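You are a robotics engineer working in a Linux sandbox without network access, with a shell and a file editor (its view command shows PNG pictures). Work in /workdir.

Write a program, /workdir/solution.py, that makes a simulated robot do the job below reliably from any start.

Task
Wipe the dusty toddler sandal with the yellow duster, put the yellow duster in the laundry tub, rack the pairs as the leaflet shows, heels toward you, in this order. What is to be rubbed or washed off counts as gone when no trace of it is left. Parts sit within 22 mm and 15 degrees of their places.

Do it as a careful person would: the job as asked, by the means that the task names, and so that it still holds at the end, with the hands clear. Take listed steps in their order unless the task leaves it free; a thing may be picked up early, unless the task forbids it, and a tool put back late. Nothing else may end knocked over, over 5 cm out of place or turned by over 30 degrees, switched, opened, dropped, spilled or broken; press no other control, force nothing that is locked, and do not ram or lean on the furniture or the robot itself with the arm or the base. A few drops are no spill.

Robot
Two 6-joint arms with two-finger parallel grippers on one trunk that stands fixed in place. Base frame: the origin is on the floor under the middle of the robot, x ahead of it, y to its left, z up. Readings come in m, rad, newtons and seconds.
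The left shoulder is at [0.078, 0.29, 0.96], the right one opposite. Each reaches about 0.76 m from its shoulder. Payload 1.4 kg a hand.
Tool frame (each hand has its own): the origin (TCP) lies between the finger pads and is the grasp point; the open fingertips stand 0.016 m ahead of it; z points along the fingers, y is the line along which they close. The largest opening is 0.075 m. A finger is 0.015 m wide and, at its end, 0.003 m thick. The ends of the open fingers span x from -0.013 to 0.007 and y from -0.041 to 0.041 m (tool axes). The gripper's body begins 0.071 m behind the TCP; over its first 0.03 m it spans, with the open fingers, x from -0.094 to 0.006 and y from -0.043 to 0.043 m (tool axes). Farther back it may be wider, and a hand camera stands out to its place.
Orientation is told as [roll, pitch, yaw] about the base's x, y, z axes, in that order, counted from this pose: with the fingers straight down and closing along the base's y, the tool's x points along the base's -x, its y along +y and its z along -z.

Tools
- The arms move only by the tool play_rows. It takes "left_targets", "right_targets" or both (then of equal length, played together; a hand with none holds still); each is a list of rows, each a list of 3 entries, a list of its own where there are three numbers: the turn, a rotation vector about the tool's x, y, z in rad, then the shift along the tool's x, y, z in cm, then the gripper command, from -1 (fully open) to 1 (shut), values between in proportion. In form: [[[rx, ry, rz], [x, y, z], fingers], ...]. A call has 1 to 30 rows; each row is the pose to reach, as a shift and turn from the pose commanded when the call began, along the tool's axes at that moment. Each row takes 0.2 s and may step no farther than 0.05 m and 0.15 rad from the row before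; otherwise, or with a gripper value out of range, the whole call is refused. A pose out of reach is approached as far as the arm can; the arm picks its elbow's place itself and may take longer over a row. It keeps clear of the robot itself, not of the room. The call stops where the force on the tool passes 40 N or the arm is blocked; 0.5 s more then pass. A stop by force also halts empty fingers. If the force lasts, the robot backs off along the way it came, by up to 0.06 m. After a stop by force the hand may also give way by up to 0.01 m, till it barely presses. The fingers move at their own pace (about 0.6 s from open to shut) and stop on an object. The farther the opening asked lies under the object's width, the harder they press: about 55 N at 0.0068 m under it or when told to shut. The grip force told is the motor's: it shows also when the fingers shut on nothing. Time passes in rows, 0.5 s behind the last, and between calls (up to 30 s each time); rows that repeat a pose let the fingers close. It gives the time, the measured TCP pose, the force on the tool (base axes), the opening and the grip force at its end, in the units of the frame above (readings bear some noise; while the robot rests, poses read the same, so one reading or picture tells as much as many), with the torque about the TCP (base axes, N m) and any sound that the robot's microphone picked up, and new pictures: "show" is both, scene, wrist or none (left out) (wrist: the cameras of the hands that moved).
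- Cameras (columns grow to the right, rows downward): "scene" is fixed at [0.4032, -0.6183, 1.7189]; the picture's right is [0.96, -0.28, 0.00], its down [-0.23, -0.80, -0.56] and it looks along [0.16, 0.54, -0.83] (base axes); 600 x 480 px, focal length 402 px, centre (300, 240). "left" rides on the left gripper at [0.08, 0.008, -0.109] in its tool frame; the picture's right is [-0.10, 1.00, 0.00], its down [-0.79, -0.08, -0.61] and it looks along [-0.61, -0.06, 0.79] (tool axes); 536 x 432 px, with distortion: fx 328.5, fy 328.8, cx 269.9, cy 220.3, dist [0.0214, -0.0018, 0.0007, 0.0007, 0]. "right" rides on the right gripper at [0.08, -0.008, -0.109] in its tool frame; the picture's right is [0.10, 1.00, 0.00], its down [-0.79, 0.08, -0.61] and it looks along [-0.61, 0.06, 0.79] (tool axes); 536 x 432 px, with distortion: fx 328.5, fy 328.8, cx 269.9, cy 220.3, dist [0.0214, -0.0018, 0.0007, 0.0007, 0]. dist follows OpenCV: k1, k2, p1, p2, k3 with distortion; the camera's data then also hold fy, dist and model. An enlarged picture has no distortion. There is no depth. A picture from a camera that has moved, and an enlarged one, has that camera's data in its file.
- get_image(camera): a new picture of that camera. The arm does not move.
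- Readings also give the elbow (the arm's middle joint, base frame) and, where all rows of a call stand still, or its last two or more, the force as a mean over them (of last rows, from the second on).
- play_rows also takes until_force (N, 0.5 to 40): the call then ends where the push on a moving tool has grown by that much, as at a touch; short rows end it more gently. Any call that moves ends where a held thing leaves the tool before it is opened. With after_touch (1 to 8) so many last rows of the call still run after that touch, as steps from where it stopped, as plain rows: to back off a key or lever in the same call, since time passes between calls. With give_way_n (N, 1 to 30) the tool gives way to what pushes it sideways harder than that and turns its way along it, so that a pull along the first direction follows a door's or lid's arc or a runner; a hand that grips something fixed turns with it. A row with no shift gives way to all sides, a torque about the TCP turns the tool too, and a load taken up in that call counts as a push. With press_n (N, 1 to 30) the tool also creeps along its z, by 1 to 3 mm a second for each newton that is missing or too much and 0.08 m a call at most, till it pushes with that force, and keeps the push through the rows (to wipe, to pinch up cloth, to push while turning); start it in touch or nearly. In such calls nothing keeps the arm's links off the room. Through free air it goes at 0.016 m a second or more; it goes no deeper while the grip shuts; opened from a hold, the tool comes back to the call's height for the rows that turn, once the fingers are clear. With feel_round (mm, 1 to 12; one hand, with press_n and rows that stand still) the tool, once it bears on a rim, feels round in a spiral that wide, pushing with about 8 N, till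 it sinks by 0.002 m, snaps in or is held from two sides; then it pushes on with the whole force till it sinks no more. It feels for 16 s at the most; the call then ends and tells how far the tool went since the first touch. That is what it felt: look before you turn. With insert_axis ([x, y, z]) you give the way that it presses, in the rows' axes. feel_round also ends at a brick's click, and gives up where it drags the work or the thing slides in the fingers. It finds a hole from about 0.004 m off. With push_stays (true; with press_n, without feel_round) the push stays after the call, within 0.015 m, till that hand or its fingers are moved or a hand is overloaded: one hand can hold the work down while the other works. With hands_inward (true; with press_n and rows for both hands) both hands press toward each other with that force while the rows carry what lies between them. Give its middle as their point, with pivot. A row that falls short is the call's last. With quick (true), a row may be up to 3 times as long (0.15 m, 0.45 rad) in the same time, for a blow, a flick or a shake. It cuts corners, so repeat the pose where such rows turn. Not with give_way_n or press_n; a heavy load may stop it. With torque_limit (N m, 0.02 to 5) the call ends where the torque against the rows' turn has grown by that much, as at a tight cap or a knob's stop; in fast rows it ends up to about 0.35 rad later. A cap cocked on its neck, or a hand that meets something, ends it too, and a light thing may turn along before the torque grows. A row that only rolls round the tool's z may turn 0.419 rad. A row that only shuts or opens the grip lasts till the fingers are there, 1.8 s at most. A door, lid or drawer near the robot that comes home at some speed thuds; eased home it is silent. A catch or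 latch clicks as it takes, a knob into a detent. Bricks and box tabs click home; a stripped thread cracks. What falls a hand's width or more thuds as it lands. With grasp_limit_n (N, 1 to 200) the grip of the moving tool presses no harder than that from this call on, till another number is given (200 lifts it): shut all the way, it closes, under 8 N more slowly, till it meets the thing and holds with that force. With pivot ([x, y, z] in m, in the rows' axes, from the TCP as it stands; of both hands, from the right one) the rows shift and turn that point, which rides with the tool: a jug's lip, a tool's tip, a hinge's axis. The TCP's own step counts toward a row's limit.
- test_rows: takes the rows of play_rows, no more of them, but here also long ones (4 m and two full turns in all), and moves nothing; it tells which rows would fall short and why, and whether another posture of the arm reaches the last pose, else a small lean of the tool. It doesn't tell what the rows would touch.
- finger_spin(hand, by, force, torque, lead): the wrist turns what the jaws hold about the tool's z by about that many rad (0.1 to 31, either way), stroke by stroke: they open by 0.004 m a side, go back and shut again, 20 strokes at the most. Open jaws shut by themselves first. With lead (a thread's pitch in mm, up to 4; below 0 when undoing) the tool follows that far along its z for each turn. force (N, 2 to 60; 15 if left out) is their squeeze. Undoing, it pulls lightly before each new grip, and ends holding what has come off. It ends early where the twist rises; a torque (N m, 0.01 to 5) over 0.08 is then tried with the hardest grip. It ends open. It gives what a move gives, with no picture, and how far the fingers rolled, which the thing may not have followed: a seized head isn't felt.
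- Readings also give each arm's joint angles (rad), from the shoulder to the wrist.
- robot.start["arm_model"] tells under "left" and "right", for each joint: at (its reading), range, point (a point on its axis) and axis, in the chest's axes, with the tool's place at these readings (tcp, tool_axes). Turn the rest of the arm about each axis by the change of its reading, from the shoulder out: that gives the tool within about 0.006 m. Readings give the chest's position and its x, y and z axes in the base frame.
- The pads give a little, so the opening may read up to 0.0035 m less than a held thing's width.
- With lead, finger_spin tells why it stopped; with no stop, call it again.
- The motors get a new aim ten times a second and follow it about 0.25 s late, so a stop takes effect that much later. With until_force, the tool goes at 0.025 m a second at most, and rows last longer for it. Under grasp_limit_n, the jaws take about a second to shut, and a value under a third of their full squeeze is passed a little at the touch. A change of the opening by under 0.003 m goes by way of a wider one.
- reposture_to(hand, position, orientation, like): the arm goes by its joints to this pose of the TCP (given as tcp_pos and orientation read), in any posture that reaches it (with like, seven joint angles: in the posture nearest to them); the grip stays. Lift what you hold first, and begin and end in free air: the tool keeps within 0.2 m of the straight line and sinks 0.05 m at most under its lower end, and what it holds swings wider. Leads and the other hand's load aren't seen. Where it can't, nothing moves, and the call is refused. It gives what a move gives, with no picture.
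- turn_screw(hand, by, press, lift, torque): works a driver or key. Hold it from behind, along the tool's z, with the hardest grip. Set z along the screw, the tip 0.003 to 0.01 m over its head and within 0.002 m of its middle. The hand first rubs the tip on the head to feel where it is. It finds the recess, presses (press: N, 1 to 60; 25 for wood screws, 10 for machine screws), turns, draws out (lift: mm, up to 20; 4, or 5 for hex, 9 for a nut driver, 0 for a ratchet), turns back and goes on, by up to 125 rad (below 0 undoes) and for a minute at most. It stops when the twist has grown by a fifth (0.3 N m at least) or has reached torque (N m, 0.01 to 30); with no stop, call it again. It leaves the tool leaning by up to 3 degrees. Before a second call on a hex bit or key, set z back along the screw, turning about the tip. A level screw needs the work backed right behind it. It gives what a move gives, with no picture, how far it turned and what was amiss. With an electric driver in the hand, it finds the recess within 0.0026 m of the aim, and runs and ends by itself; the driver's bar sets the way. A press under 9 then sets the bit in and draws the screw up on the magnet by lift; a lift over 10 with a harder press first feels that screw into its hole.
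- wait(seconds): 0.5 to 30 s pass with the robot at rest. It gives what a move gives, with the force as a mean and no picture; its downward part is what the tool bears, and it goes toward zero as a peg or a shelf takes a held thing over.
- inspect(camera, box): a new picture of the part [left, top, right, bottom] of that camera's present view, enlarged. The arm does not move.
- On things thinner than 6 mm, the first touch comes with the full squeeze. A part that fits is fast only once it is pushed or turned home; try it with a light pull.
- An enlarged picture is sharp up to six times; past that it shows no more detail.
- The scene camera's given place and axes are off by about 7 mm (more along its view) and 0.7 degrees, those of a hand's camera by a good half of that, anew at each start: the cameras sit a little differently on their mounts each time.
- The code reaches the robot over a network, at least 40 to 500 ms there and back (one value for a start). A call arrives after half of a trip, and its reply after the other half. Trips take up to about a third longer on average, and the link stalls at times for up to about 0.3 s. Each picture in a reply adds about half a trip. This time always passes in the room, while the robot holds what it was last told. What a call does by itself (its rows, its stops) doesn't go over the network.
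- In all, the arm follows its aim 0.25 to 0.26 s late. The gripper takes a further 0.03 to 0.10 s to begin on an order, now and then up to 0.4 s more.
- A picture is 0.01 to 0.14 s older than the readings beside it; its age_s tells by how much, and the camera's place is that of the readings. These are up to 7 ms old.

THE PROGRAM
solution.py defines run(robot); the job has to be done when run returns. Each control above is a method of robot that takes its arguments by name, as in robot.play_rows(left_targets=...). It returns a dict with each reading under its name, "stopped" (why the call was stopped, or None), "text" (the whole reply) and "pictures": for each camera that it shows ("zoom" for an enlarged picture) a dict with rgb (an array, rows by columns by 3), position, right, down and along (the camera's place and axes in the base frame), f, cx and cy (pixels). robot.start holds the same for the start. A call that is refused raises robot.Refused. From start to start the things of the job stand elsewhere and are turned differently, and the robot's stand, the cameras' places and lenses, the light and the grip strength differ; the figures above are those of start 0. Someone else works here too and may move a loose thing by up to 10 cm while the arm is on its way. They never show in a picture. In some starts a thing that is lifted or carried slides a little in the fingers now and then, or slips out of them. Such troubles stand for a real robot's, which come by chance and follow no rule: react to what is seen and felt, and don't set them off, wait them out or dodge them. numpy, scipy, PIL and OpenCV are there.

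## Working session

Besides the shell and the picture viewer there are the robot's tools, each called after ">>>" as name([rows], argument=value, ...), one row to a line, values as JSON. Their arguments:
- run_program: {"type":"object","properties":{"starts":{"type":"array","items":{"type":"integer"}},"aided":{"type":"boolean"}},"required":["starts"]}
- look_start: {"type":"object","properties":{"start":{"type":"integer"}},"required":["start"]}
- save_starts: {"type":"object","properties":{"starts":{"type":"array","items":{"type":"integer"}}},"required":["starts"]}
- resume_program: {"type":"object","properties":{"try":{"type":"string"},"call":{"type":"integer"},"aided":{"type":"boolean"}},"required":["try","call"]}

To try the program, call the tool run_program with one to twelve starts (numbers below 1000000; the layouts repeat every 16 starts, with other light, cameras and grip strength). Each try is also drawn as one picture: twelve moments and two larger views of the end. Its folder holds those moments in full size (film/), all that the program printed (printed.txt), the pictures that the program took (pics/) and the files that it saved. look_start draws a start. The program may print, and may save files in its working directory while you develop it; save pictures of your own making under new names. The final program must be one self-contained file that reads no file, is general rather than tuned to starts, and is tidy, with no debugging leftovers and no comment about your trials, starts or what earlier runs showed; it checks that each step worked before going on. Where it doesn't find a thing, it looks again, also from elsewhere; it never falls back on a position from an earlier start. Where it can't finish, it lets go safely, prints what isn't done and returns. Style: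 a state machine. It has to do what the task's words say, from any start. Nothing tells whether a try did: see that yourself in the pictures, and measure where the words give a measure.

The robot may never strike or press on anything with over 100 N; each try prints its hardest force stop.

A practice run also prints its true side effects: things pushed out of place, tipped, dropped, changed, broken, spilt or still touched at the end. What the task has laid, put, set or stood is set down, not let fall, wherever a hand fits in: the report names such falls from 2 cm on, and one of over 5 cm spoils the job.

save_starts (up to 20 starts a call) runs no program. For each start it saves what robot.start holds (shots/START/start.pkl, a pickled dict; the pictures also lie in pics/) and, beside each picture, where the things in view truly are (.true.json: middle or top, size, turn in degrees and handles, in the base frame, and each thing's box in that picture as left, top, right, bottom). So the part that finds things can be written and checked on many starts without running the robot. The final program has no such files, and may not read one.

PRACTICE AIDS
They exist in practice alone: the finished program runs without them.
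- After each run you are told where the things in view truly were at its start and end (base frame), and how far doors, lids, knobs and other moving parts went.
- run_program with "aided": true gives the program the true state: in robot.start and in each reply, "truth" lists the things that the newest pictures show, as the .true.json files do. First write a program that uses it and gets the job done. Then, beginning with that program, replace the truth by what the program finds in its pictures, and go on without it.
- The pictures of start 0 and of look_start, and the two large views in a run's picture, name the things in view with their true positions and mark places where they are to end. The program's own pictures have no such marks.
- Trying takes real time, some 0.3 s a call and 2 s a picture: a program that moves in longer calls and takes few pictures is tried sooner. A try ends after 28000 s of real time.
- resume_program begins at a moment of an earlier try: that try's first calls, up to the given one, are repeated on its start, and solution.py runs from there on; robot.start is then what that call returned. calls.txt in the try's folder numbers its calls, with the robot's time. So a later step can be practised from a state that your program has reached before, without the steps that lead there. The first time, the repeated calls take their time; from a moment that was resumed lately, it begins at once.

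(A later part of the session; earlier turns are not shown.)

```bash
cd /workdir; cat src/40_scene.py
```

```text
# ---------------------------------------------------------------- where the things are

class Trouble(Exception):
    """A step did not go as it should."""


class Thing:
    """A thing's shape and its pose as the scene camera has it; None while that is not known.

    `last_fit` is how it showed in the last survey. While it is `doubtful`, it needs a close look.
    """

    def __init__(self, name, shape):
        self.name, self.shape, self.held = name, shape, False
        self.put(None)

    def put(self, pose, doubtful=False):
        self.pose, self.doubtful, self.last_fit = pose, doubtful, None

    @property
    def solid(self):
        return placed(self.shape.triangles, self.pose)

    def distance(self, points):
        return self.shape.distance(unplaced(points, self.pose))


class Shoe(Thing):
    """Until it is `told` from its mate by its `curves`, a shoe's pose may be that of the mate.

    It is `set_down` if a hand left it where it is, and `passed` once the job has gone on to the next shoe.
    `misses` counts the close looks in a row that did not find it.
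    """

    def __init__(self, kind, foot, place):
        super().__init__(f"{'left' if foot > 0 else 'right'} {kind}", shoe_shape(KINDS[kind], foot))
        self.kind, self.foot, self.place = KINDS[kind], foot, place
        self.told, self.curves, self.dust = False, [], 0.0
        self.set_down, self.passed, self.reseated, self.misses = False, False, 0, 0


def apart(pose, other):
    """How far two poses are from each other, counting a turn by what it does 5 cm from the middle."""
    return max(np.linalg.norm(pose[:2] - other[:2]), 0.05 * twist_between(pose, other))


def twist_between(pose, other):
    return np.linalg.norm(turn_vector(axes_of(pose) @ axes_of(other).T))


def close(pose, other, shift, twist):
    return np.linalg.norm(pose[:3] - other[:3]) < shift and twist_between(pose, other) < twist


# How far the scene camera may be swayed from its given place.
SCENE_SPREAD = np.diag([0.006] * 3 + [0.008] * 3) ** 2

# The turns in which to look for a shoe: standing, and propped up at one end or side, on its side or upside down.
STANDING = upright(np.arange(0, 360, 15))
FALLEN = np.vstack([deg(grid(np.arange(0, 360, 15), [pitch], [roll])) for pitch, roll in
                    ((-20, 0), (20, 0), (0, -30), (0, 30), (0, -85), (0, 85), (0, 180))])


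class Scene:
    """Finds the things of the job in pictures, and keeps track of them."""

    def __init__(self, robot):
        self.robot = robot
        self.camera, self.sway = View(robot.start["pictures"]["scene"]), np.zeros(6)
        self.rack, self.tub = Thing("rack", rack_shape()), Thing("tub", tub_shape())
        self.leaflet = Thing("leaflet", block_shape(0.1, 0.36, 0.26, "white"))
        self.duster = Thing("duster", block_shape(0.06, 0.06, 0.03, "yellow"))
        self.shoes = [Shoe(*step) for step in LEAFLET]
        self.sandal = None
        self.cloth = np.zeros((0, 3))
        self.ground = np.zeros((0, 2))
        self.cover = np.zeros((0, 4))
        self.views = []

    def known(self, *but):
        """The things with a modelled look whose poses are known."""
        return [t for t in (self.rack, self.tub, *self.shoes) if t.pose is not None and t not in but]

    def obstacles(self, *but):
        return self.known(*but) + [t for t in (self.leaflet, self.duster) if t.pose is not None and t not in but]

    def solids(self, *but):
        return np.vstack([NOTHING] + [thing.solid for thing in self.known(*but)])

    def missing(self):
        return [shoe for shoe in self.shoes if shoe.pose is None and not shoe.held]

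    def pair(self, shoe):
        return [mate for mate in self.shoes if mate.kind is shoe.kind]

    def goal(self, shoe, back=0.005):
        """A shoe's pose in the leaflet, taken back a little to keep its toe off the rack's rail."""
        return level(spot((-0.0034 - back, shoe.place, RACK_TOP), self.rack.pose), self.rack.pose[3])

    def near_goal(self, shoe):
        return shoe.pose is not None and close(shoe.pose, self.goal(shoe, 0.0), 0.018, deg(12))

    def racked(self, shoe):
        """Whether a shoe has been set down well at its place, or stands well enough to be left alone by now."""
        return self.near_goal(shoe) and (shoe.passed or shoe.reseated >= 2
                                         or shoe.set_down and close(shoe.pose, self.goal(shoe, 0.004), 0.011, deg(7)))

    def floor(self, points):
        """The height of what bears a thing at these places: the rack, the tub or the table."""
        height = np.full(points.shape[:-1], TABLE)
        for thing, half, top in ((self.rack, (0.086, 0.3), RACK_TOP), (self.tub, (0.09, 0.083), 0.004)):
            if thing.pose is not None:
                height[(np.abs(unplaced(points, thing.pose)[..., :2]) < half).all(-1)] += top
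        return height

    def on_table(self, points):
        """Which of the points lie among the places where things have stood, and so surely over the table."""
        sides = np.roll(self.ground, -1, 0) - self.ground
        arms = points[..., None, :2] - self.ground
        return (sides[:, 0] * arms[..., 1] - sides[:, 1] * arms[..., 0] >= 0).all(-1)

    def places(self, xs, ys):
        """A grid of places given in the rack's axes, each at the height of what lies there."""
        places = placed(grid(xs, ys, [0.0]), self.rack.pose)
        places[:, 2] = self.floor(places)
        return places.reshape(len(xs), len(ys), 3)

    def vacant(self, points, margin):
        free = np.ones(len(points), bool)
        for shoe in self.known(self.rack, self.tub):
            free &= shoe.distance(points) > margin
        return free

    def zoom(self, points):
        """An enlarged picture of the part of the scene that holds these points, without what the arms cover."""
        at, full = self.camera.swayed(self.sway).project(points)[0], self.camera.size
        size = np.ceil(full * np.clip((np.ptp(at, axis=0) / full).max(), 1 / 7, 1)).astype(int)
        corner = np.clip((at.min(0) + at.max(0) - size) / 2, 0, full - size).astype(int)
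        reply = self.robot.inspect(camera="scene", box=[*corner.tolist(), *(corner + size).tolist()])
        view = View(reply["pictures"]["zoom"]).swayed(self.sway)
        view.hide(balls=self.cover)
        return view

    def close_up(self, pose):
        return self.zoom(pose[:3] + grid([-0.09, 0.09], [-0.09, 0.09], [0.0, 0.05]))

    def best_view(self, pose):
        return min(self.views, key=lambda view: np.abs(view.project(pose[:3] + 0.02 * UP)[0] / view.size - 0.5).max())

    def survey(self, cover):
        """Look at the whole table past the balls that cover the arms; note the things that look changed."""
        self.cover = cover
        if self.rack.pose is None or self.rack.doubtful:
            self.survey_rack()
        if self.rack.pose is None:
            return
        self.views = [self.zoom(placed(grid([-0.3, 0.08], [-0.06 * end, 0.6 * end], [0.0, 0.07]), self.rack.pose))
                      for end in (1, -1)]
        if (clearance(self.camera.eye, self.cloth, cover) > 0).all():
            self.find_duster(self.views)
        for thing in self.known():
            fit = refine(self.best_view(thing.pose), thing.shape, thing.pose, self.solids(thing))
            if fit.share > (0.25 if thing is self.rack else 0.5):
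                before = thing.last_fit or fit
                thing.doubtful |= merit(fit) < merit(before) - 0.5 or merit(fit) > 1.3 and apart(fit.pose, before.pose) > 0.012
                thing.last_fit = fit
        if self.tub.pose is None or self.tub.doubtful:
            self.find_tub(self.views)

    def match_rack(self, view):
        """The sway of a camera and the fit of the rack that agree best. Its slats repeat, so each pitch is tried anew."""
        shape, others, tries = self.rack.shape, self.solids(self.rack), [(np.zeros(6), Fit())]
        xs, ys = np.arange(0.4, 0.95, 0.012), span(0.36, 0.012)
        places = near_colour(view, "wood", grid(xs, ys, [TABLE]).reshape(len(xs), -1, 3), 0.1)
        for rough in search(view, shape, places, upright(span(20, 4)), others, 1):
            for pitch in span(0.024, 0.006):
                sway = np.r_[0, 0, 0, pitch * view.axes[:, 0]]
                camera = view.swayed(sway)
                middle = camera.onto(view.project(rough[:3] + RACK_TOP * UP)[0], TABLE + RACK_TOP)
                places = grid(middle[0] + span(0.012, 0.004), middle[1] + span(0.06, 0.003), [TABLE])
                for pose in search(camera, shape, places, rough[3:] + upright(span(3, 1.5)), others, 2, 0.02):
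                    found, _, fits = adjust(view, [shape], [pose], [0.03], SCENE_SPREAD, sway, others)
                    tries.append((found, fits[0]))
        return max(tries, key=lambda pair: merit(pair[1]))

    def survey_rack(self):
        """Find the rack with the scene camera, and correct that camera's place by it. A known rack has to have moved."""
        rack, self.rack.doubtful = self.rack, False
        rough = self.match_rack(View(self.robot.get_image(camera="scene")["pictures"]["scene"]).swayed(self.sway))[1]
        if rough.pose is not None:
            view = self.zoom(placed(grid([-0.12, 0.12], [-0.37, 0.37], [0.0, 0.06]), rough.pose))
            sway, fit = self.match_rack(view)
            unmoved = 0.0 if rack.pose is None else merit(refine(view, rack.shape, rack.pose, self.solids(rack), 0.003))
            if merit(fit) > max(1.0, unmoved + 0.25):
                self.sway = self.sway + sway
                self.put_rack(fit.pose)

    def find_rack(self, view):
        fit = self.match_rack(view)[1]
        if merit(fit) > 1.5 and fit.share > 0.4:
            self.put_rack(fit.pose)

    def count_slats(self, view):
        """Shift the rack by a slat if a close view of its end shows that it ends elsewhere."""
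        poses = [level(spot((0, slats * SLAT_PITCH, 0), self.rack.pose), self.rack.pose[3]) for slats in (0, -1, 1)]
        merits = [merit(Pattern(view, self.rack.shape, pose, self.solids(self.rack)).rate(view, pose)) for pose in poses]
        self.put_rack(poses[np.argmax(np.add(merits, [0.08, 0, 0]))])

    def put_rack(self, pose):
        self.rack.put(pose)
        self.leaflet.put(level(spot((0.225, 0, 0), pose), pose[3]))

    def find_duster(self, views):
        """The duster is the largest yellow patch; `cloth` holds points of it."""
        patches = []
        for view in views:
            labels, count = ndimage.label(view.yellow)
            for label in np.flatnonzero(np.bincount(labels.ravel())[1:] > 80) + 1:
                pixels = np.argwhere(labels == label)[::3, ::-1].astype(float)
                height = np.median(self.floor(view.onto(pixels, TABLE + 0.03))) + 0.013
                points = view.onto(pixels, height)
                if np.linalg.norm(points.mean(0) - self.rack.pose[:3]) < 0.75:
                    patches.append((len(points) / view.scale(points.mean(0)) ** 2, points))
        self.cloth = max(patches, key=lambda patch: patch[0], default=(0, np.zeros((0, 3))))[1]
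        self.duster.pose = level(self.cloth.mean(0) - 0.013 * UP, 0.0) if len(self.cloth) else None

    def forget_duster(self):
        self.find_duster([])

    def confirm_duster(self):
        """Make sure that what shows of the duster past the arms lies where the duster was."""
        before = self.cloth
        self.find_duster([self.zoom(before.mean(0) + grid([-0.2, 0.2], [-0.2, 0.2], [0.0]))])
        if (KDTree(before).query(self.cloth)[0] > 0.02).sum() > 0.25 * len(self.cloth):
            raise Trouble("the duster has moved")

    def find_tub(self, views):
        fits = []
        for view in views:
            places = near_colour(view, "aqua", self.places(span(0.3, 0.01), span(0.7, 0.01)), 0.07)
            starts = search(view, self.tub.shape, places[places[:, 2] == TABLE], upright(np.arange(-80, 91, 10)), count=4)
            fits += [refine(view, self.tub.shape, pose, self.solids(self.tub)) for pose in starts]
        fit = max((fit for fit in fits if fit.share > 0.3 and merit(fit) > 1.3), key=merit, default=None)
        self.tub.put(fit.pose if fit else self.tub.pose)

    def find_shoes(self, views):
        """Search for the missing shoes, taking the clearest first. Gives those that were found.

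        Only a shoe that has been seen from nearby before is also looked for as a fallen one.
        """
        missing = self.missing()
        for shoe in missing:
            if all(mate in missing for mate in self.pair(shoe)):
                shoe.told, shoe.curves = False, []
        places = self.places(np.arange(-0.34, 0.2, 0.007), span(0.68, 0.007))
        for turns in (STANDING, STANDING, FALLEN):
            fits = []
            for shoe in self.missing():
                if shoe.foot < 0 and self.pair(shoe)[0] in self.missing() or turns is FALLEN and not shoe.curves:
                    continue
                for view in views:
                    near = near_colour(view, shoe.kind.colour, places, 0.035)
                    starts = search(view, shoe.shape, near[self.vacant(near, 0.012)], turns, self.solids())
                    fits += [(refine(view, shoe.shape, pose, self.solids()), shoe.kind) for pose in starts]
            for fit, kind in sorted(fits, key=lambda pair: -merit(pair[0]) - 0.3 * pair[0].share):
                shoe = next((shoe for shoe in self.missing() if shoe.kind is kind), None)
                spine = placed(grid(span(0.05, 0.025), [0], [0.02]), fit.pose)
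                if shoe and merit(fit) > 1.25 and fit.share > 0.35 and self.vacant(spine, 0.008).all():
                    shoe.put(fit.pose, doubtful=True)
        return [shoe for shoe in missing if shoe.pose is not None]

    def search(self):
        """Find the missing shoes in the latest views of the scene camera, and fit each in a close-up."""
        for shoe in self.find_shoes(self.views):
            if not askew(shoe.pose):
                shoe.pose = self.standing_fit(self.close_up(shoe.pose), shoe).pose

    def standing_fit(self, view, shoe):
        """The best fit of a shoe that stands level within a few centimetres of its pose, however it is turned."""
        places, others = shoe.pose[:3] + grid(span(0.03, 0.005), span(0.03, 0.005), [0]), self.solids(shoe)
        places[:, 2] = self.floor(places)
        starts = [level(places[len(places) // 2], shoe.pose[3])]
        starts += search(view, shoe.shape, places, STANDING + [shoe.pose[3], 0, 0], others, 4, 0.012)
        return max((refine(view, shoe.shape, start, others) for start in starts), key=merit)

    def fallen_fits(self, view, shoe):
        """Fits of a shoe that may lie in any way near its pose, each slid along the line of sight until it rests."""
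        places = grid(shoe.pose[0] + span(0.049, 0.007), shoe.pose[1] + span(0.049, 0.007), [TABLE, TABLE + RACK_TOP])
        places, others = places[places[:, 2] < self.floor(places) + 0.01], self.solids(shoe)
        for start in [shoe.pose + [0, 0, 0, 0, 0.001, 0], *search(view, shoe.shape, places, FALLEN, others, 12, 0.012)]:
            pose = refine(view, shoe.shape, start, others).pose
            for give in (0.02, 0.003):
                gaps, ray = self.gaps(shoe, pose), pose[:3] - view.eye
                drop = np.clip(gaps[gaps > -0.025].min(initial=0.02), -0.02, 0.02)
                fit = refine(view, shoe.shape, pose - np.r_[ray * drop / ray[2], 0, 0, 0], others, give)
                pose = fit.pose
            yield fit

    def gaps(self, shoe, pose):
        """How high the points of a shoe at this pose are above what bears it."""
        points = placed(shoe.shape.points * [0.95, 0.9, 1], pose)
        return points[:, 2] - self.floor(points)

    def locate(self, view, shoe):
        """The fit of a shoe near its pose in a close view: standing, unless it clearly does not."""
        def credit(fit):
            return merit(fit) - 2 * np.mean(self.gaps(shoe, fit.pose) < -0.01)

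        standing = self.standing_fit(view, shoe)
        if credit(standing) > 2.1 and not askew(shoe.pose):
            return standing
        fallen = max(self.fallen_fits(view, shoe), key=credit)
        return fallen if credit(fallen) > credit(standing) + 0.2 and not close(fallen.pose, standing.pose, 0.012, deg(8)) else standing

    def mark_ground(self):
        feet = [placed(thing.shape.points * 0.9, thing.pose)[:, :2] for thing in self.known()]
        self.ground = cv2.convexHull(np.vstack(feet + [self.ground]).astype(np.float32))[:, 0]

    def dust(self, view, sandal):
        """How much yellower than the bare footbed its rear and its front half are; nan where they do not show."""
        def blueness(station, half_length, half_width):
            points = placed(grid(station + span(half_length, 0.001), span(half_width, 0.001), [0.0155]), sandal.pose)
            seen = view.shows(points) & ~covered(view, points, self.solids())
            at = view.project(points[seen])[0].round().astype(int)
            return np.mean(view.tones[at[:, 1], at[:, 0], :2] @ [-1, 1]) if seen.mean() > 0.4 else np.nan

        bare = np.fmax(blueness(-0.068, 0.002, 0.006), blueness(0.0, 0.003, 0.012))
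        return bare - np.array([blueness(-0.05, 0.01, 0.014), blueness(-0.024, 0.009, 0.014)])

    def duster_in_tub(self, margin):
        inside = np.abs(unplaced(self.cloth, self.tub.pose)[:, :2]) < np.array([0.097, 0.09]) + margin
        return inside.all(1).mean() > 0.8

    def confirm(self, thing, cover):
        """Make sure that a thing is still where it was, if enough of it shows past the arms."""
        self.cover = cover
        fit = refine(self.close_up(thing.pose), thing.shape, thing.pose, self.solids(thing))
        if fit.share > 0.3 and (merit(fit) < 1.1 or apart(fit.pose, thing.pose) > 0.015):
            thing.doubtful = True
            raise Trouble(f"the {thing.name} has moved")

    def leftness(self, view, shoe):
        """How much better a shoe's edges fit a left shoe's shape than a right one's."""
        nudges = grid(span(0.002, 0.001), span(0.003, 0.0005), span(0.004, 0.004), span(0.05, 0.01))
        poses = np.c_[placed(nudges[:, :3], shoe.pose), shoe.pose[3:] + nudges[:, 3:] * [1, 0, 0]]
        left, right = (Pattern(view, mate.shape, shoe.pose, self.solids(shoe)) for mate in self.pair(shoe))
        if not (left.usable and right.usable):
            return 0.0
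        left, right = (seen.match(view, lambda points: placed(points, poses), 0.0007)[1].max() for seen in (left, right))
        return left - right

    def sight(self, arm, subject=None, just_seen=False):
        """Look through a hand's camera. Corrects the arm's place by the things in view, and fits the subject.

        A subject that has just been seen better stays where it is, unless the picture clearly says otherwise.
        Gives the corrected view and the fits of the things.
        """
        view = arm.photograph()
        things = [t for t in self.known(subject) if view.shows(placed(t.shape.middles, t.pose)).mean() > 0.1]
        things += [subject] if subject else []
        shapes, poses = [t.shape for t in things], [t.pose for t in things]
        gives = [0.0005 if t is self.rack else 0.01 if t is subject else 0.003 for t in things]
        sway = best_sway(view, shapes, poses, gives, arm.spread)
        if subject:
            camera = view.swayed(sway)
            fit = (self.standing_fit if just_seen else self.locate)(camera, subject)
            if just_seen:
                kept = refine(camera, subject.shape, subject.pose, self.solids(subject), give=0.001)
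                if merit(fit) < merit(kept) + min(0.45, 40 * apart(fit.pose, subject.pose)):
                    fit, gives[-1] = kept, 0.001
            poses[-1] = fit.pose
        sway, spread, fits = adjust(view, shapes, poses, gives, arm.spread, sway, reaches=(5, 4, 3, 2, 2, 1.5))
        arm.learn(sway, spread)
        return view.swayed(sway), dict(zip(things, fits))
```

```bash
cd /workdir; cat src/50_arm.py src/60_plan.py
```

```text
# ---------------------------------------------------------------- moving an arm

def hand_balls(opening):
    """The outside of a hand, as balls (x, y, z, radius in tool axes): fingers first, then body, wrist and camera."""
    finger = np.array([(5, 3, 16), (-7, 3, 16), (7, 5, 0), (-20, 4, 0), (7, 9, -15), (-32, 5, -15), (7, 14, -30),
                       (-45, 6, -30), (7, 23, -51), (-30, 16, -51), (-68, 8, -44), (-90, 8, -58), (7, 34, -60)]) / 1000
    finger = np.c_[finger + [0, opening / 2, 0], np.zeros(len(finger))]
    rest = np.array([(-10, 27, -85, 17), (-10, -27, -85, 17), (-78, 27, -85, 17), (-78, -27, -85, 17),
                     (-44, 0, -166, 50), (40, 0, -130, 12), (89, 8, -121, 20), (89, -8, -121, 20)]) / 1000
    return np.vstack([finger, finger * [1, -1, 1, 1], rest])


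# By how much each joint's order has to lead it to overcome its friction (rad).
FRICTION = np.array([0.0035, 0.013, 0.005, 0.004, 0.0045, 0.0045])

# How large an arm's faults may be: each joint against its reading, the arm's place, the camera's shift and turn.
FAULTS = np.array([0.012, 0.006, 0.006, 0.055, 0.03, 0.03] + [0.012, 0.012, 0.006] + [0.003] * 3 + [0.007] * 3)
TRUST = 0.85


class Arm:
    """Plays tool paths and keeps the latest readings. Poses are as the scene camera has them, postures as read.

    The `faults` lead from the one to the other. They are learnt from the hand's pictures; `doubt` is their covariance.
    """

    def __init__(self, robot, side):
        self.robot, self.side = robot, side
        self.kin = Kinematics(robot.start["arm_model"][side], np.array(robot.start["chest position"]))
        self.faults, self.doubt, self.mount = np.zeros(len(FAULTS)), np.diag(FAULTS ** 2), None
        self.read(robot.start)
        self.wanted, self.ordered = self.now, self.now
        self.opening, self.load = self.width, None
        self.rest = self.resting_posture(np.array(robot.start["pictures"]["scene"]["position"]))

    def resting_posture(self, eye):
        """A posture beside the robot, swung and folded back until the arm does not hide the table from this eye."""
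        table = grid(np.arange(0.38, 0.86, 0.04), span(0.6, 0.04), [TABLE])
        postures = np.linspace([1.15, 1.5, 1.6, 1.45, 0, 0], [1.7, 1.75, 2.0, 1.3, 0, 0], 6) * [SIDES[self.side], 1, 1, 1, 1, 1]
        return min(postures, key=lambda posture: (clearance(eye, table, self.balls(posture)) < 0).sum())

    def read(self, reply):
        axes = Rotation.from_euler("xyz", reply[self.side + "_orientation"]).as_matrix() @ FINGERS_DOWN
        self.now = self.kin.posture(np.array(reply[self.side + "_tcp_pos"]), axes)
        self.width = reply[self.side + "_gripper_width"]
        self.pictures = reply.get("pictures")

    def pose(self, posture):
        position, axes = self.kin.pose(posture + self.faults[:6])
        return position + self.faults[6:9], axes

    def posture(self, position, axes):
        return self.kin.posture(position - self.faults[6:9], axes) - self.faults[:6]

    def slack(self, position, axes):
        return self.kin.slack(self.posture(position, axes))

    @property
    def position(self):
        return self.pose(self.now)[0]

    @property
    def axes(self):
        return self.pose(self.now)[1]

    @property
    def aim(self):
        return self.pose(self.wanted)[0]

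    @property
    def lag(self):
        """How far the tool stands above its aim."""
        return self.position[2] - self.aim[2]

    @property
    def parked(self):
        return np.abs(self.now - self.rest).max() < 0.1

    @property
    def holds(self):
        """The thing that the fingers were shut on, as long as they still feel it."""
        return self.load if self.width > 0.0006 else None

    @property
    def influence(self):
        """How each of the faults (columns) sways the hand's camera."""
        positions, axes = self.pose(self.now + 1e-4 * np.eye(6))
        joints = np.c_[positions - self.position, turn_vector(axes @ self.axes.T)].T / 1e-4
        return np.c_[joints, np.eye(6, 3), np.kron(np.eye(2), self.axes)]

    @property
    def spread(self):
        """The covariance of the sway that the hand's camera may have."""
        return self.influence @ self.doubt @ self.influence.T + np.diag([0.001] * 3 + [0.006] * 3) ** 2

    def learn(self, sway, spread):
        """A picture has shown the camera to be swayed by this much, with this covariance left. It is not fully trusted."""
        gain = self.doubt @ self.influence.T @ np.linalg.inv(self.spread)
        self.doubt = self.doubt - TRUST * gain @ (self.spread - spread) @ gain.T + np.diag(np.minimum(0.12 * FAULTS, 0.002)) ** 2
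        self.faults = self.faults + gain @ sway

    def photograph(self):
        """A picture of this hand's camera, taken with open fingers, as a view from where the hand is taken to be."""
        self.stand(show="wrist")
        view = View(self.pictures[self.side])
        view.pivot, axes = self.kin.pose(self.now)
        view = view.swayed(np.r_[self.position - view.pivot, turn_vector(self.axes @ axes.T)])
        if self.mount is None:
            self.mount = mount_error(view, self.position, self.axes, self.width)
        view.eye, view.pivot = view.eye + self.axes @ self.mount, self.position
        view.hide(finger_cover(self.position, self.axes, self.width))
        return view.swayed(self.influence[:, 9:] @ self.faults[9:])

    def balls(self, posture):
        """Balls that cover the whole arm in a posture."""
        joints, axes = self.kin.chain(posture + self.faults[:6])
        links = np.linspace(joints[:3], joints[1:4], 7).reshape(-1, 3)
        hand = hand_balls(self.width)
        centres = np.vstack([links, joints[-1] + hand[:, :3] @ axes.T]) + self.faults[6:9]
        return np.c_[centres, np.r_[np.linspace([0.06, 0.09, 0.08], [0.08, 0.08, 0.1], 7).ravel(), hand[:, 3] + 0.02]]

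    def follow(self, postures, step=0.04):
        """Pass through closely spaced postures in rows of about `step` metres, each joint's order leading it."""
        wanted = np.vstack([self.wanted, self.kin.limited(postures)])
        orders = [self.ordered]
        for before, after in zip(wanted, wanted[1:]):
            orders.append(after + np.clip(orders[-1] - before + 6 * (after - before), -FRICTION, FRICTION))
        positions, axes = self.kin.pose(np.array(orders))
        turns = turn_vector(axes[1:] @ np.swapaxes(axes[:-1], 1, 2))
        legs = np.maximum(np.linalg.norm(np.diff(positions, axis=0), axis=1) / step,
                          np.linalg.norm(turns, axis=1) / min(0.14, 5 * step))
        marks = np.r_[0, np.cumsum(legs + 1e-9)]
        rows = make_interp_spline(marks, orders, k=1)(np.linspace(0, marks[-1], int(marks[-1]) + 2)[1:])
        for first in range(0, len(rows), 30):
            self.play(rows[first:first + 30])
        self.wanted = wanted[-1]

    def play(self, orders, **options):
        (start, start_axes), (positions, axes) = self.kin.pose(self.ordered), self.kin.pose(orders)
        fingers = float(np.clip(1 - 2 * self.opening / FULL_OPENING, -1, 1))
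        turns, shifts = turn_vector(start_axes.T @ axes), 100 * (positions - start) @ start_axes
        rows = [[by.tolist(), shift.tolist(), fingers] for by, shift in zip(turns, shifts)]
        reply = self.robot.play_rows(**{self.side + "_targets": rows}, **options)
        self.read(reply)
        self.ordered = orders[-1]
        if reply["stopped"] or "out of reach" in reply["text"]:
            self.wanted = self.ordered = self.now
            raise Trouble(f"the {self.side} hand was stopped: {reply['stopped'] or 'out of reach'}")

    def stand(self, rows=1, **options):
        self.play(np.tile(self.ordered, (rows, 1)), **options)

    def grip(self, thing):
        self.opening, self.load = 0.0, thing
        self.stand(3)

    def release(self, opening):
        self.opening, self.load = min(opening, FULL_OPENING), None
        self.stand(3)

    def move(self, position, step, axes=None):
        """Move the aim in a straight line."""
        start, start_axes = self.pose(self.wanted)
        twist = np.zeros(3) if axes is None else turn_vector(axes @ start_axes.T)
        parts = np.linspace(0, 1, 21)[1:, None]
        self.follow(self.posture(start + parts * (position - start), turn(parts * twist) @ start_axes), step)

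    def shift(self, by, step):
        self.move(self.aim + by, step)

    def settle(self, position, axes, within=0.003, tries=2):
        """Make up for what the soft joints still lag, in free air. Gives what is left of the way."""
        for _ in range(tries):
            twist = turn_vector(axes @ self.axes.T)
            if np.linalg.norm(position - self.position) < within and np.linalg.norm(twist) < 12 * within:
                break
            self.follow(self.wanted + np.linspace(0, 0.8, 5)[1:, None] * (self.posture(position, axes) - self.now), 0.008)
        return position - self.position


# ---------------------------------------------------------------- planning

NARROW_OPENING = 0.061
WANTED_ROOM = 0.012
FINGERTIP = np.array([0.005, 0.0, 0.016])
CAMERA = np.array([0.08, 0.008, -0.109])

# A way to hold a shoe: round this point of it and with this opening, the hand tilted so, rolled so about the shoe's
# length, and with its camera at the heel (facing 0) or the toe (pi).
Grasp = namedtuple("Grasp", "arm point opening tilt roll facing")
Move = namedtuple("Move", "shoe grasp target cost")


def room(balls, positions, axes, obstacles, lowest=TABLE):
    """How far the balls keep from the table and the obstacles at these tool poses; fingertips may go below `lowest`."""
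    least, lowest = np.zeros(len(positions)), np.broadcast_to(lowest, len(positions))
    for part in np.array_split(np.arange(len(positions)), len(positions) // 2000 + 1):
        points = positions[part, None] + balls[:, :3] @ np.swapaxes(axes[part], 1, 2)
        points[..., 2] = np.maximum(points[..., 2], lowest[part, None] * (balls[:, 2] > -0.02))
        least[part] = (points[..., 2] - TABLE - balls[:, 3]).min(1)
        for thing in obstacles:
            near = np.linalg.norm(positions[part] - thing.pose[:3], axis=1) < thing.shape.radius + 0.22
            distances = thing.distance(points[near])
            distances = np.where(distances > 0.055, 1.0, distances - balls[:, 3])
            least[part[near]] = np.minimum(least[part[near]], distances.min(1, initial=1.0))
    return least


def strain(arm, positions, axes, lift=0.06):
    """A cost for tool poses near the limits of an arm; infinite where it could not also lift or aim a bit farther."""
    outward = (positions - arm.kin.base) * [1, 1, 0]
    outward *= 0.008 / np.linalg.norm(outward, axis=-1, keepdims=True)
    slack = np.minimum(arm.slack(positions + outward - 0.008 * UP, axes), arm.slack(positions + lift * UP, axes))
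    return np.where(slack > 0.03, 3 * np.maximum(0.3 - slack, 0) ** 2, np.inf)


def crowding(distance):
    """A cost for coming this near to something."""
    return np.where(distance > 0.0015, 1.5 * np.maximum(1 - distance / WANTED_ROOM, 0) ** 2, np.inf)


def tool_poses(grasp, poses):
    """Where the tool is when it holds a shoe at these poses."""
    return spot(grasp.point, poses), axes_of(poses) @ about(0, -grasp.roll) @ attitude(grasp.facing, grasp.tilt)


def quarters(roll):
    """The quarter turns that a shoe has rolled by: 0 on its sole, 1 or -1 on a side, 2 or -2 upside down."""
    return round(wrap(roll) / (np.pi / 2))


def cheapest(costs, what):
    if not np.isfinite(costs).any():
        raise Trouble(f"there is no way to {what}")
    return np.argmin(costs)


class Planner:
    """Chooses tool poses that an arm can reach and that leave the hand room."""

    def __init__(self, scene, arms):
        self.scene, self.arms = scene, arms

    def heel_grasps(self, shoe):
        return [Grasp(arm, (station, 0, shoe.kind.grip_height), NARROW_OPENING, tilt, 0.0, facing) for arm in self.arms
                for station in (-0.04, -0.05) for tilt in deg(np.arange(-12, 64, 3)) for facing in (0.0, np.pi)]

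    def all_grasps(self, shoe):
        """The grasps that take a shoe from above however it lies: across its width, or on its side across its height."""
        turns, holds = quarters(shoe.pose[5]), []
        for station in (-0.05, -0.04, -0.02, 0.0):
            if turns % 2:
                top = shoe.shape.points[np.abs(shoe.shape.points[:, 0] - station) < 0.015, 2].max()
                holds.append(((station, 0.013 * turns, top / 2), min(top + 0.024, FULL_OPENING)))
            else:
                holds.append(((station, 0, 0.01 if turns else shoe.kind.grip_height), NARROW_OPENING + 0.2 * (station + 0.05)))
        return [Grasp(arm, *hold, tilt, deg(90 * turns + lean), facing) for arm in self.arms for hold in holds
                for tilt in deg(np.arange(-30, 67, 6)) for lean in (0, -18, 18) for facing in (0.0, np.pi)]

    def costs(self, grasps, poses, obstacles):
        """The cost of each grasp (rows) on a shoe at each pose (columns)."""
        table = np.zeros((len(grasps), len(poses)))
        for row, grasp in zip(table, grasps):
            positions, axes = tool_poses(grasp, poses)
            row += strain(grasp.arm, positions, axes) + 0.1 * abs(grasp.tilt) + 8 * abs(grasp.point[0] + 0.04)
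            able = np.isfinite(row)
            lowest = self.scene.floor(positions[able]) + WANTED_ROOM
            row[able] += crowding(room(hand_balls(grasp.opening), positions[able], axes[able], obstacles, lowest))
            row += 2 * abs(np.sin(2 * grasp.roll))
        return table + 0.5

    def free_poses(self, obstacles):
        """Poses on the table at which a shoe would stand clear of all else."""
        poses = grid(np.arange(-0.23, 0.03, 0.02), span(0.6, 0.02), [0.0], deg(np.arange(0, 360, 15)), [0], [0])
        poses[:, :3] = placed(poses[:, :3], self.scene.rack.pose)
        poses = poses[self.scene.on_table(placed(grid([-0.05, 0.05], [-0.015, 0.015], [0.0]), poses)).all(1)]
        for thing in obstacles:
            spine = placed(grid(span(0.045, 0.0225), [0], [0]), poses)
            poses = poses[thing.distance(spine).min(1) > 0.03 + WANTED_ROOM]
        return poses

    def stops(self, shoe, roll, obstacles):
        """Free poses for a shoe taken at this roll: upright, or if it lay tumbled, rolled on so far that it tips further."""
        poses, turns = self.free_poses(obstacles), quarters(roll)
        if turns:
            poses = np.vstack([poses + [0, 0, 0, 0, 0, deg(roll)] for roll in ((-120, 120) if turns % 2 == 0 else (32 * turns,))])
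            poses[:, 2] += TABLE + 0.005 - placed(shoe.shape.points, poses)[..., 2].min(1)
        return poses

    def first_move(self, shoe, obstacles):
        """The first move of the cheapest way to the shoe's place, with the cost of the whole way.

        On the way the shoe may be set down and taken anew, by another grasp or the other hand, up to three times.
        """
        goal, grasps = self.scene.goal(shoe), self.heel_grasps(shoe)
        take, give = self.costs(grasps, np.array([shoe.pose, goal]), obstacles).T
        best = Move(shoe, grasps[(take + give).argmin()], goal, (take + give).min())
        if best.cost > take.min() + give.min() + 1:
            stops = self.free_poses(obstacles)
            way = np.linalg.norm(stops[:, :3] - shoe.pose[:3], axis=1) + np.linalg.norm(stops[:, :3] - goal[:3], axis=1)
            there = self.costs(grasps, stops, obstacles) + 0.15 * way + 0.03 * np.abs(wrap(stops[:, 3]))
            onward = give
            for _ in range(3):
                by_stop = there + (there + onward[:, None]).min(0)
                onward = np.minimum(give, by_stop.min(1, initial=np.inf))
            number = (take + onward).argmin()
            if take[number] + onward[number] < best.cost:
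                best = Move(shoe, grasps[number], stops[by_stop[number].argmin()], take[number] + onward[number])
        return best

    def move_aside(self, shoe, away_from=None):
        """The cheapest move that takes a shoe, however it lies, to a free pose; if need be far from some points."""
        obstacles, grasps = self.scene.obstacles(shoe), self.all_grasps(shoe)
        take = self.costs(grasps, shoe.pose[None], obstacles)[:, 0]
        chosen = np.argsort(take)[:100]
        grasps, stops = [grasps[number] for number in chosen], self.stops(shoe, shoe.pose[5], obstacles)
        costs = take[chosen, None] + self.costs(grasps, stops, obstacles) + 0.1 * np.abs(wrap(stops[:, 3]))
        costs += 0.5 * np.linalg.norm(stops[:, :3] - shoe.pose[:3], axis=1)
        if away_from is not None:
            costs += 30 * np.maximum(0.22 - np.linalg.norm(stops[:, None, :2] - away_from[:, :2], axis=2).min(1), 0)
        grasp, stop = np.unravel_index(cheapest(costs, f"move the {shoe.name}"), costs.shape)
        return Move(shoe, grasps[grasp], stops[stop], costs[grasp, stop])

    def next_move(self, shoe):
        """A move towards racking the shoe: its own, or that of a shoe in the way."""
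        move = self.first_move(shoe, self.scene.obstacles(shoe))
        if np.isfinite(move.cost):
            return move
        busy = np.array([shoe.pose[:3], spot((-0.17, 0, 0), self.scene.goal(shoe))])
        loose = [other for other in self.scene.shoes if other is not shoe and not self.scene.racked(other)]
        loose.sort(key=lambda other: np.linalg.norm(other.pose[:2] - busy[:, :2], axis=1).min())
        for group in [[other] for other in loose[:4]] + [loose[:2], loose[:4]]:
            if group and np.isfinite(self.first_move(shoe, self.scene.obstacles(shoe, *group)).cost):
                with suppress(Trouble):
                    return self.move_aside(group[0], busy)
        return self.move_aside(shoe)

    def set_down(self, shoe, grasp):
        """The move that takes a held shoe to the nearest free pose."""
        obstacles = self.scene.obstacles()
        stops = self.stops(shoe, grasp.roll, obstacles)
        costs = self.costs([grasp], stops, obstacles)[0] + 0.1 * np.abs(wrap(stops[:, 3]))
        costs += 3 * np.linalg.norm(stops[:, :3] - grasp.arm.position, axis=1)
        return Move(shoe, grasp, stops[cheapest(costs, f"set the {shoe.name} down")], costs.min())

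    def viewpoint(self, arms, pose, slope, keen):
        """The best arm and tool pose to look at a thing with: along its heading, and down at the slope.

        A slope past the vertical looks against the heading. `keen` is the cost of each radian that the look is off.
        """
        yaw, slopes, twist = grid(deg(np.arange(-180, 180, 20)), deg(np.arange(25, 91, 5)), deg(span(120, 30))).T
        gaze = about(2, pose[3] + yaw) @ about(1, slopes) @ about(0, twist)
        axes, options = gaze @ attitude(0.0, deg(66)), []
        along, across, up = (gaze[..., 0] @ about(2, pose[3])).T
        off = np.abs(np.arctan2(-up, along) - slope) + 2 * np.abs(across)
        for arm in arms:
            to_tool = -axes @ (CAMERA * [1, SIDES[arm.side], 1])
            positions = pose[:3] + 0.02 * UP - gaze[..., 0] * ((0.095 - to_tool[:, 2]) / -up)[:, None] + to_tool
            costs = strain(arm, positions, axes, 0.01) + keen * off + 0.4 * np.abs(twist) + 0.4 * arm.parked
            able = np.isfinite(costs)
            costs[able] += crowding(room(hand_balls(FULL_OPENING), positions[able], axes[able], self.scene.obstacles()) - 0.01)
            options.append((costs.min(), arm, positions[costs.argmin()], axes[costs.argmin()]))
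        return options[cheapest([option[0] for option in options], "get a hand's camera there")][1:]

    def wiping_pose(self, arms, sandal):
        """The best arm and tool axes for rubbing a sandal's footbed; the first of the arms is preferred."""
        twist, tilt = grid(deg(np.arange(-180, 180, 20)), deg(np.arange(10, 56, 5))).T
        axes, options = attitude(sandal.pose[3] + twist, tilt), []
        positions = spot((-0.04, 0, 0.02), sandal.pose) - axes @ FINGERTIP
        for number, arm in enumerate(arms):
            costs = strain(arm, positions + 0.03 * about(2, sandal.pose[3])[:, 0], axes) + strain(arm, positions, axes, 0.15)
            costs += np.abs(tilt - deg(25)) + 2 * np.abs(twist) + 2 * number
            costs += crowding(room(hand_balls(0.0), positions, axes, self.scene.obstacles(sandal)))
            options.append((costs.min(), arm, axes[costs.argmin()]))
        return options[cheapest([option[0] for option in options], "wipe the sandal")][1:]

    def fingertip_pose(self, arms, points, extra, obstacles, what):
        """The best arm and tool pose that bring the fingertips down on one of the points, each with an extra cost."""
        index, twist, tilt = grid(np.arange(len(points)), deg(span(90, 10)), deg(np.arange(10, 66, 5))).T
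        tips, options = points[index.astype(int)], []
        for arm in arms:
            outward = tips - arm.kin.base
            axes = attitude(np.arctan2(outward[:, 1], outward[:, 0]) + twist, tilt)
            positions = tips - axes @ FINGERTIP
            costs = strain(arm, positions, axes) + extra[index.astype(int)] + 0.1 * tilt + 0.2 * np.abs(twist)
            able = np.isfinite(costs)
            spare = room(hand_balls(NARROW_OPENING), positions[able], axes[able], obstacles, tips[able, 2] + WANTED_ROOM)
            costs[able] += crowding(spare - 0.004)
            options.append((costs.min(), arm, positions[costs.argmin()], axes[costs.argmin()]))
        return options[cheapest([option[0] for option in options], what)][1:]
```

```bash
cd /workdir; cat src/70_skills.py
```

```text
# ---------------------------------------------------------------- handling things

CLOTH_HEIGHT = TABLE + 0.22
NO_BALLS = np.zeros((0, 4))


def way_out(axes):
    """The steepest direction in the plane between the fingers."""
    way = UP - axes[2, 1] * axes[:, 1]
    return way / np.linalg.norm(way)


class Hands:
    """What the hands do with shoes and cloth. Each skill raises Trouble where it sees or feels that it failed."""

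    def __init__(self, scene, planner, arms):
        self.scene, self.planner, self.arms = scene, planner, arms

    def other(self, arm):
        return self.arms[self.arms[0] is arm]

    def cover(self):
        return np.vstack([arm.balls(arm.now) for arm in self.arms])

    def travel(self, arm, position, axes, lowest=0.0, load=NO_BALLS, step=0.04):
        """Take the tool to a pose, or to above it: straight up, then across at the lowest height that clears all.

        Gives the place that it was taken to.
        """
        balls = np.vstack([hand_balls(max(arm.width, arm.opening)), load])
        for height in np.arange(max(lowest, TABLE + 0.04), TABLE + 0.33, 0.01):
            ends = [arm.posture(np.r_[point[:2], max(point[2], height)], turned)
                    for point, turned in (arm.pose(arm.wanted), (position, axes))]
            postures = arm.kin.limited(np.linspace(*ends, 41))
            positions, turns = arm.pose(postures)
            if room(balls, positions - 0.008 * UP, turns, self.scene.obstacles()).min() >= WANTED_ROOM:
                break
        else:
            raise Trouble(f"the {arm.side} hand has no free way")
        if height > arm.aim[2] + 0.005:
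            arm.move(positions[0], 0.02, turns[0])
        arm.follow(postures, step)
        return positions[-1]

    def park(self, arm):
        if not arm.parked and not arm.holds:
            self.travel(arm, *arm.pose(arm.rest), step=0.045)

    def look(self, arms, pose, subject=None, slope=deg(65), keen=0.5):
        """Bring a hand's camera over a pose and look; see Planner.viewpoint and Scene.sight."""
        arm, position, axes = self.planner.viewpoint(arms, pose, slope, keen)
        self.park(self.other(arm))
        arm.opening = FULL_OPENING
        self.travel(arm, position, axes)
        return self.scene.sight(arm, subject)

    def look_at(self, arms, shoe, **how):
        """Bring a shoe's pose up to date by a close look. Gives the view."""
        view, fits = self.look(arms, shoe.pose, shoe, **how)
        found = merit(fits[shoe]) > 1.3
        shoe.put(fits[shoe].pose if found else None)
        shoe.misses = 0 if found else shoe.misses + 1
        if not found:
            raise Trouble(f"the {shoe.name} is not where it was")
        return view

    def touch_down(self, arm, height, press):
        """Lower the tool until it is held up by `press` metres, or is well below the height where that should happen.

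        Gives its lag in free air.
        """
        free = arm.lag
        while arm.lag < free + press and arm.position[2] > height - 0.012:
            arm.shift(-0.008 * UP, 0.005)
        return free

    def pick(self, shoe, grasp):
        arm = grasp.arm
        position, axes = tool_poses(grasp, shoe.pose)
        lowest = self.scene.floor(position[None]) + 0.03
        spare = room(hand_balls(grasp.opening), position[None], axes[None], self.scene.obstacles(shoe), lowest)[0]
        opening = arm.opening = np.clip(grasp.opening + spare - 0.007, grasp.opening, FULL_OPENING)
        self.travel(arm, position, axes, shoe.solid[..., 2].max() + 0.025)
        fit, shoe.doubtful = self.scene.sight(arm, shoe, just_seen=True)[1][shoe], True
        if merit(fit) < 1.1 or apart(fit.pose, shoe.pose) > 0.012:
            raise Trouble(f"the {shoe.name} has moved")
        shoe.pose = fit.pose
        position, axes = tool_poses(grasp, shoe.pose)
        way = way_out(axes)
        above = position + way * (arm.position[2] - position[2]) / way[2]
        arm.move(above, 0.01, axes)
        arm.settle(above, axes)
        arm.shift(position + 0.006 * way - above, 0.012)
        if arm.position[2] > position[2] + 0.024 or np.linalg.norm(arm.settle(position, axes)) > 0.011:
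            raise Trouble(f"the fingers did not get round the {shoe.name}")
        arm.grip(shoe)
        if not grasp.opening - 0.034 < arm.width < grasp.opening - 0.005:
            arm.release(opening)
            raise Trouble(f"the fingers did not close properly on the {shoe.name}")
        shoe.put(None)
        shoe.held, shoe.set_down, shoe.passed = True, False, False

    def place(self, shoe, grasp, target):
        """Carry a held shoe to a pose and set it down. If it comes down early on the rack, try clear of the rail."""
        arm, on_rack = grasp.arm, self.scene.floor(target[None, :3])[0] > TABLE
        position, axes = tool_poses(grasp, target)
        outline = (placed(shoe.shape.points[::2], target) - position) @ axes
        above = self.travel(arm, position, axes, position[2] + 0.03, np.c_[outline, np.zeros(len(outline))], 0.03)
        arm.settle(above, axes)
        arm.shift(position + 0.024 * UP - above, 0.015)
        if arm.position[2] > position[2] + 0.045 and on_rack:
            raise Trouble(f"the {shoe.name} met something on its way down")
        arm.settle(np.r_[position[:2], arm.position[2]], axes, tries=1)
        free = self.touch_down(arm, position[2], 0.008)
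        if arm.position[2] > position[2] + 0.009 and on_rack:
            arm.shift((arm.lag - free + 0.012) * UP, 0.008)
            arm.shift(-0.008 * axes_of(target)[:, 0], 0.005)
            free = self.touch_down(arm, position[2], 0.008)
        if not arm.holds:
            raise Trouble(f"the {shoe.name} has left the fingers")
        arm.shift(max(arm.lag - free - 0.006, 0) * UP, 0.005)
        arm.release(max(grasp.opening, arm.width + 0.016))
        shoe.put(target, doubtful=True)
        shoe.held, shoe.set_down = False, True
        arm.shift((shoe.solid[..., 2].max() + 0.03 - position[2]) * way_out(axes), 0.015)

    def pinch_duster(self):
        """Press the open fingers on the duster, shut them and lift it. Gives the arm that holds it."""
        scene, middle = self.scene, self.scene.cloth.mean(0)
        points = scene.cloth[::max(1, len(scene.cloth) // 50)]
        points = np.vstack([np.c_[points[:, :2], scene.floor(points) + rise] for rise in (0, 0.025, 0.05)])
        extra = 400 * ((points - middle + [0.012, 0, 0])[:, :2] ** 2).sum(1) + 80 * (points[:, 2] - scene.floor(points))
        arm, position, axes = self.planner.fingertip_pose(self.arms, points, extra, scene.obstacles(scene.duster), "take the duster")
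        self.park(self.other(arm))
        arm.opening = NARROW_OPENING
        self.travel(arm, position, axes, position[2] + 0.06)
        scene.confirm_duster()
        arm.move(position + 0.025 * UP, 0.015)
        arm.settle(position + 0.025 * UP, axes, 0.004, 1)
        self.touch_down(arm, position[2], 0.01)
        arm.grip(scene.duster)
        scene.forget_duster()
        arm.shift(0.08 * UP, 0.015)
        if not arm.holds:
            raise Trouble("the fingers did not get hold of the duster")
        return arm

    def wipe(self, arm, axes, sandal, back, front):
        """Rub the duster to and fro between two stations of the sandal's footbed, its tail laid behind the heel."""
        def tool(station, height):
            return spot((station, 0, height), sandal.pose) - axes @ FINGERTIP

        start = tool((back + front) / 2, 0.045)
        self.travel(arm, tool(-0.12, 0.2), axes, CLOTH_HEIGHT, step=0.03)
        arm.move(tool(-0.12, 0.045), 0.025)
        arm.move(start, 0.025)
        arm.settle(start, axes)
        free = self.touch_down(arm, tool(0, 0.022)[2], 0.008)
        along, across = about(2, sandal.pose[3]).T[:2]
        lags = {back: -0.014, front: -0.003}
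        for end in [back, front] * 5 + [back]:
            drift = (tool(end, 0) - arm.position) @ across * across + (arm.lag - free - 0.015) * UP
            arm.shift(((tool(end, 0) - arm.aim) @ along + lags[end]) * along + (0.4 * drift).clip(-0.003, 0.003), 0.015)
            miss = tool(end, 0) - arm.position
            lags[end] = np.clip(lags[end] + 0.6 * miss @ along, -0.035, 0.008)
            log('   stroke', end, mm([miss @ along, miss @ across, arm.position[2] - tool(0, 0.02)[2], arm.position[2] - arm.aim[2]]), mm([lags[end]]))
            if arm.position[2] < tool(0, 0.011)[2]:
                break
        arm.move(arm.position + 0.03 * UP, 0.015)
        arm.move(tool(-0.08, 0.2), 0.025)

    def stand_by(self, arm, point):
        """Hold the duster over the table, where the arm does not hide this point from the scene camera."""
        positions = self.scene.places(span(0.2, 0.05), span(0.5, 0.05)).reshape(-1, 3)
        positions = positions[self.scene.on_table(positions)] * [1, 1, 0] + CLOTH_HEIGHT * UP
        outward = positions - arm.kin.base
        axes = attitude(np.arctan2(outward[:, 1], outward[:, 0]), deg(35))
        costs = strain(arm, positions, axes, 0.01) + 0.3 * np.linalg.norm(positions - arm.position, axis=1)
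        for number in np.flatnonzero(np.isfinite(costs)):
            balls = np.vstack([arm.balls(arm.posture(positions[number], axes[number])), np.r_[positions[number] - 0.07 * UP, 0.07]])
            costs[number] += 20 * max(0.08 - clearance(self.scene.camera.eye, point[None], balls)[0], 0)
        best = cheapest(costs, "hold the duster aside")
        self.travel(arm, positions[best], axes[best], step=0.03)

    def hand_over(self, giver):
        """Pass the hanging duster to the other hand, above the table."""
        taker, side = self.other(giver), SIDES[giver.side]
        meeting = np.array([self.scene.rack.pose[0] - 0.14, 0.0, CLOTH_HEIGHT + 0.04])
        giving, taking = attitude(-side * deg(50), deg(60)), attitude(side * deg(50), deg(85))
        self.travel(giver, meeting - giving @ FINGERTIP, giving, step=0.03)
        giver.settle(meeting - giving @ FINGERTIP, giving, 0.004, 1)
        position = meeting - 0.045 * UP + 0.005 * taking[:, 2]
        taker.opening = FULL_OPENING
        self.travel(taker, position - 0.09 * taking[:, 2], taking)
        taker.settle(position - 0.09 * taking[:, 2], taking, 0.004, 1)
        taker.shift(0.09 * taking[:, 2], 0.02)
        taker.settle(position, taking, 0.004, 1)
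        taker.grip(self.scene.duster)
        if not taker.holds:
            taker.release(FULL_OPENING)
            taker.shift(-0.1 * taking[:, 2], 0.02)
            raise Trouble("the other hand did not get hold of the duster")
        giver.release(0.05)
        giver.shift(-0.1 * giving[:, 2], 0.025)

    def lay_duster(self, arm, position, axes, into=None):
        """Lower the duster until the tool is at this pose, and let go."""
        self.travel(arm, position, axes, CLOTH_HEIGHT, step=0.03)
        if into:
            self.scene.confirm(into, self.cover())
        arm.move(position + 0.06 * UP, 0.015, axes)
        arm.settle(position + 0.06 * UP, axes, 0.005, 1)
        arm.shift(-0.06 * UP, 0.008)
        arm.release(NARROW_OPENING)
        arm.move(position + 0.1 * UP - 0.03 * axes[:, 2] * [1, 1, 0], 0.02)

    def let_go(self, arm):
        """Lower what a hand holds until it rests on whatever is below, and leave it there."""
        self.touch_down(arm, self.scene.floor(arm.position[None])[0] + 0.03, 0.012)
        arm.release(max(NARROW_OPENING, arm.width + 0.016))
        arm.shift(0.08 * UP, 0.015)
```

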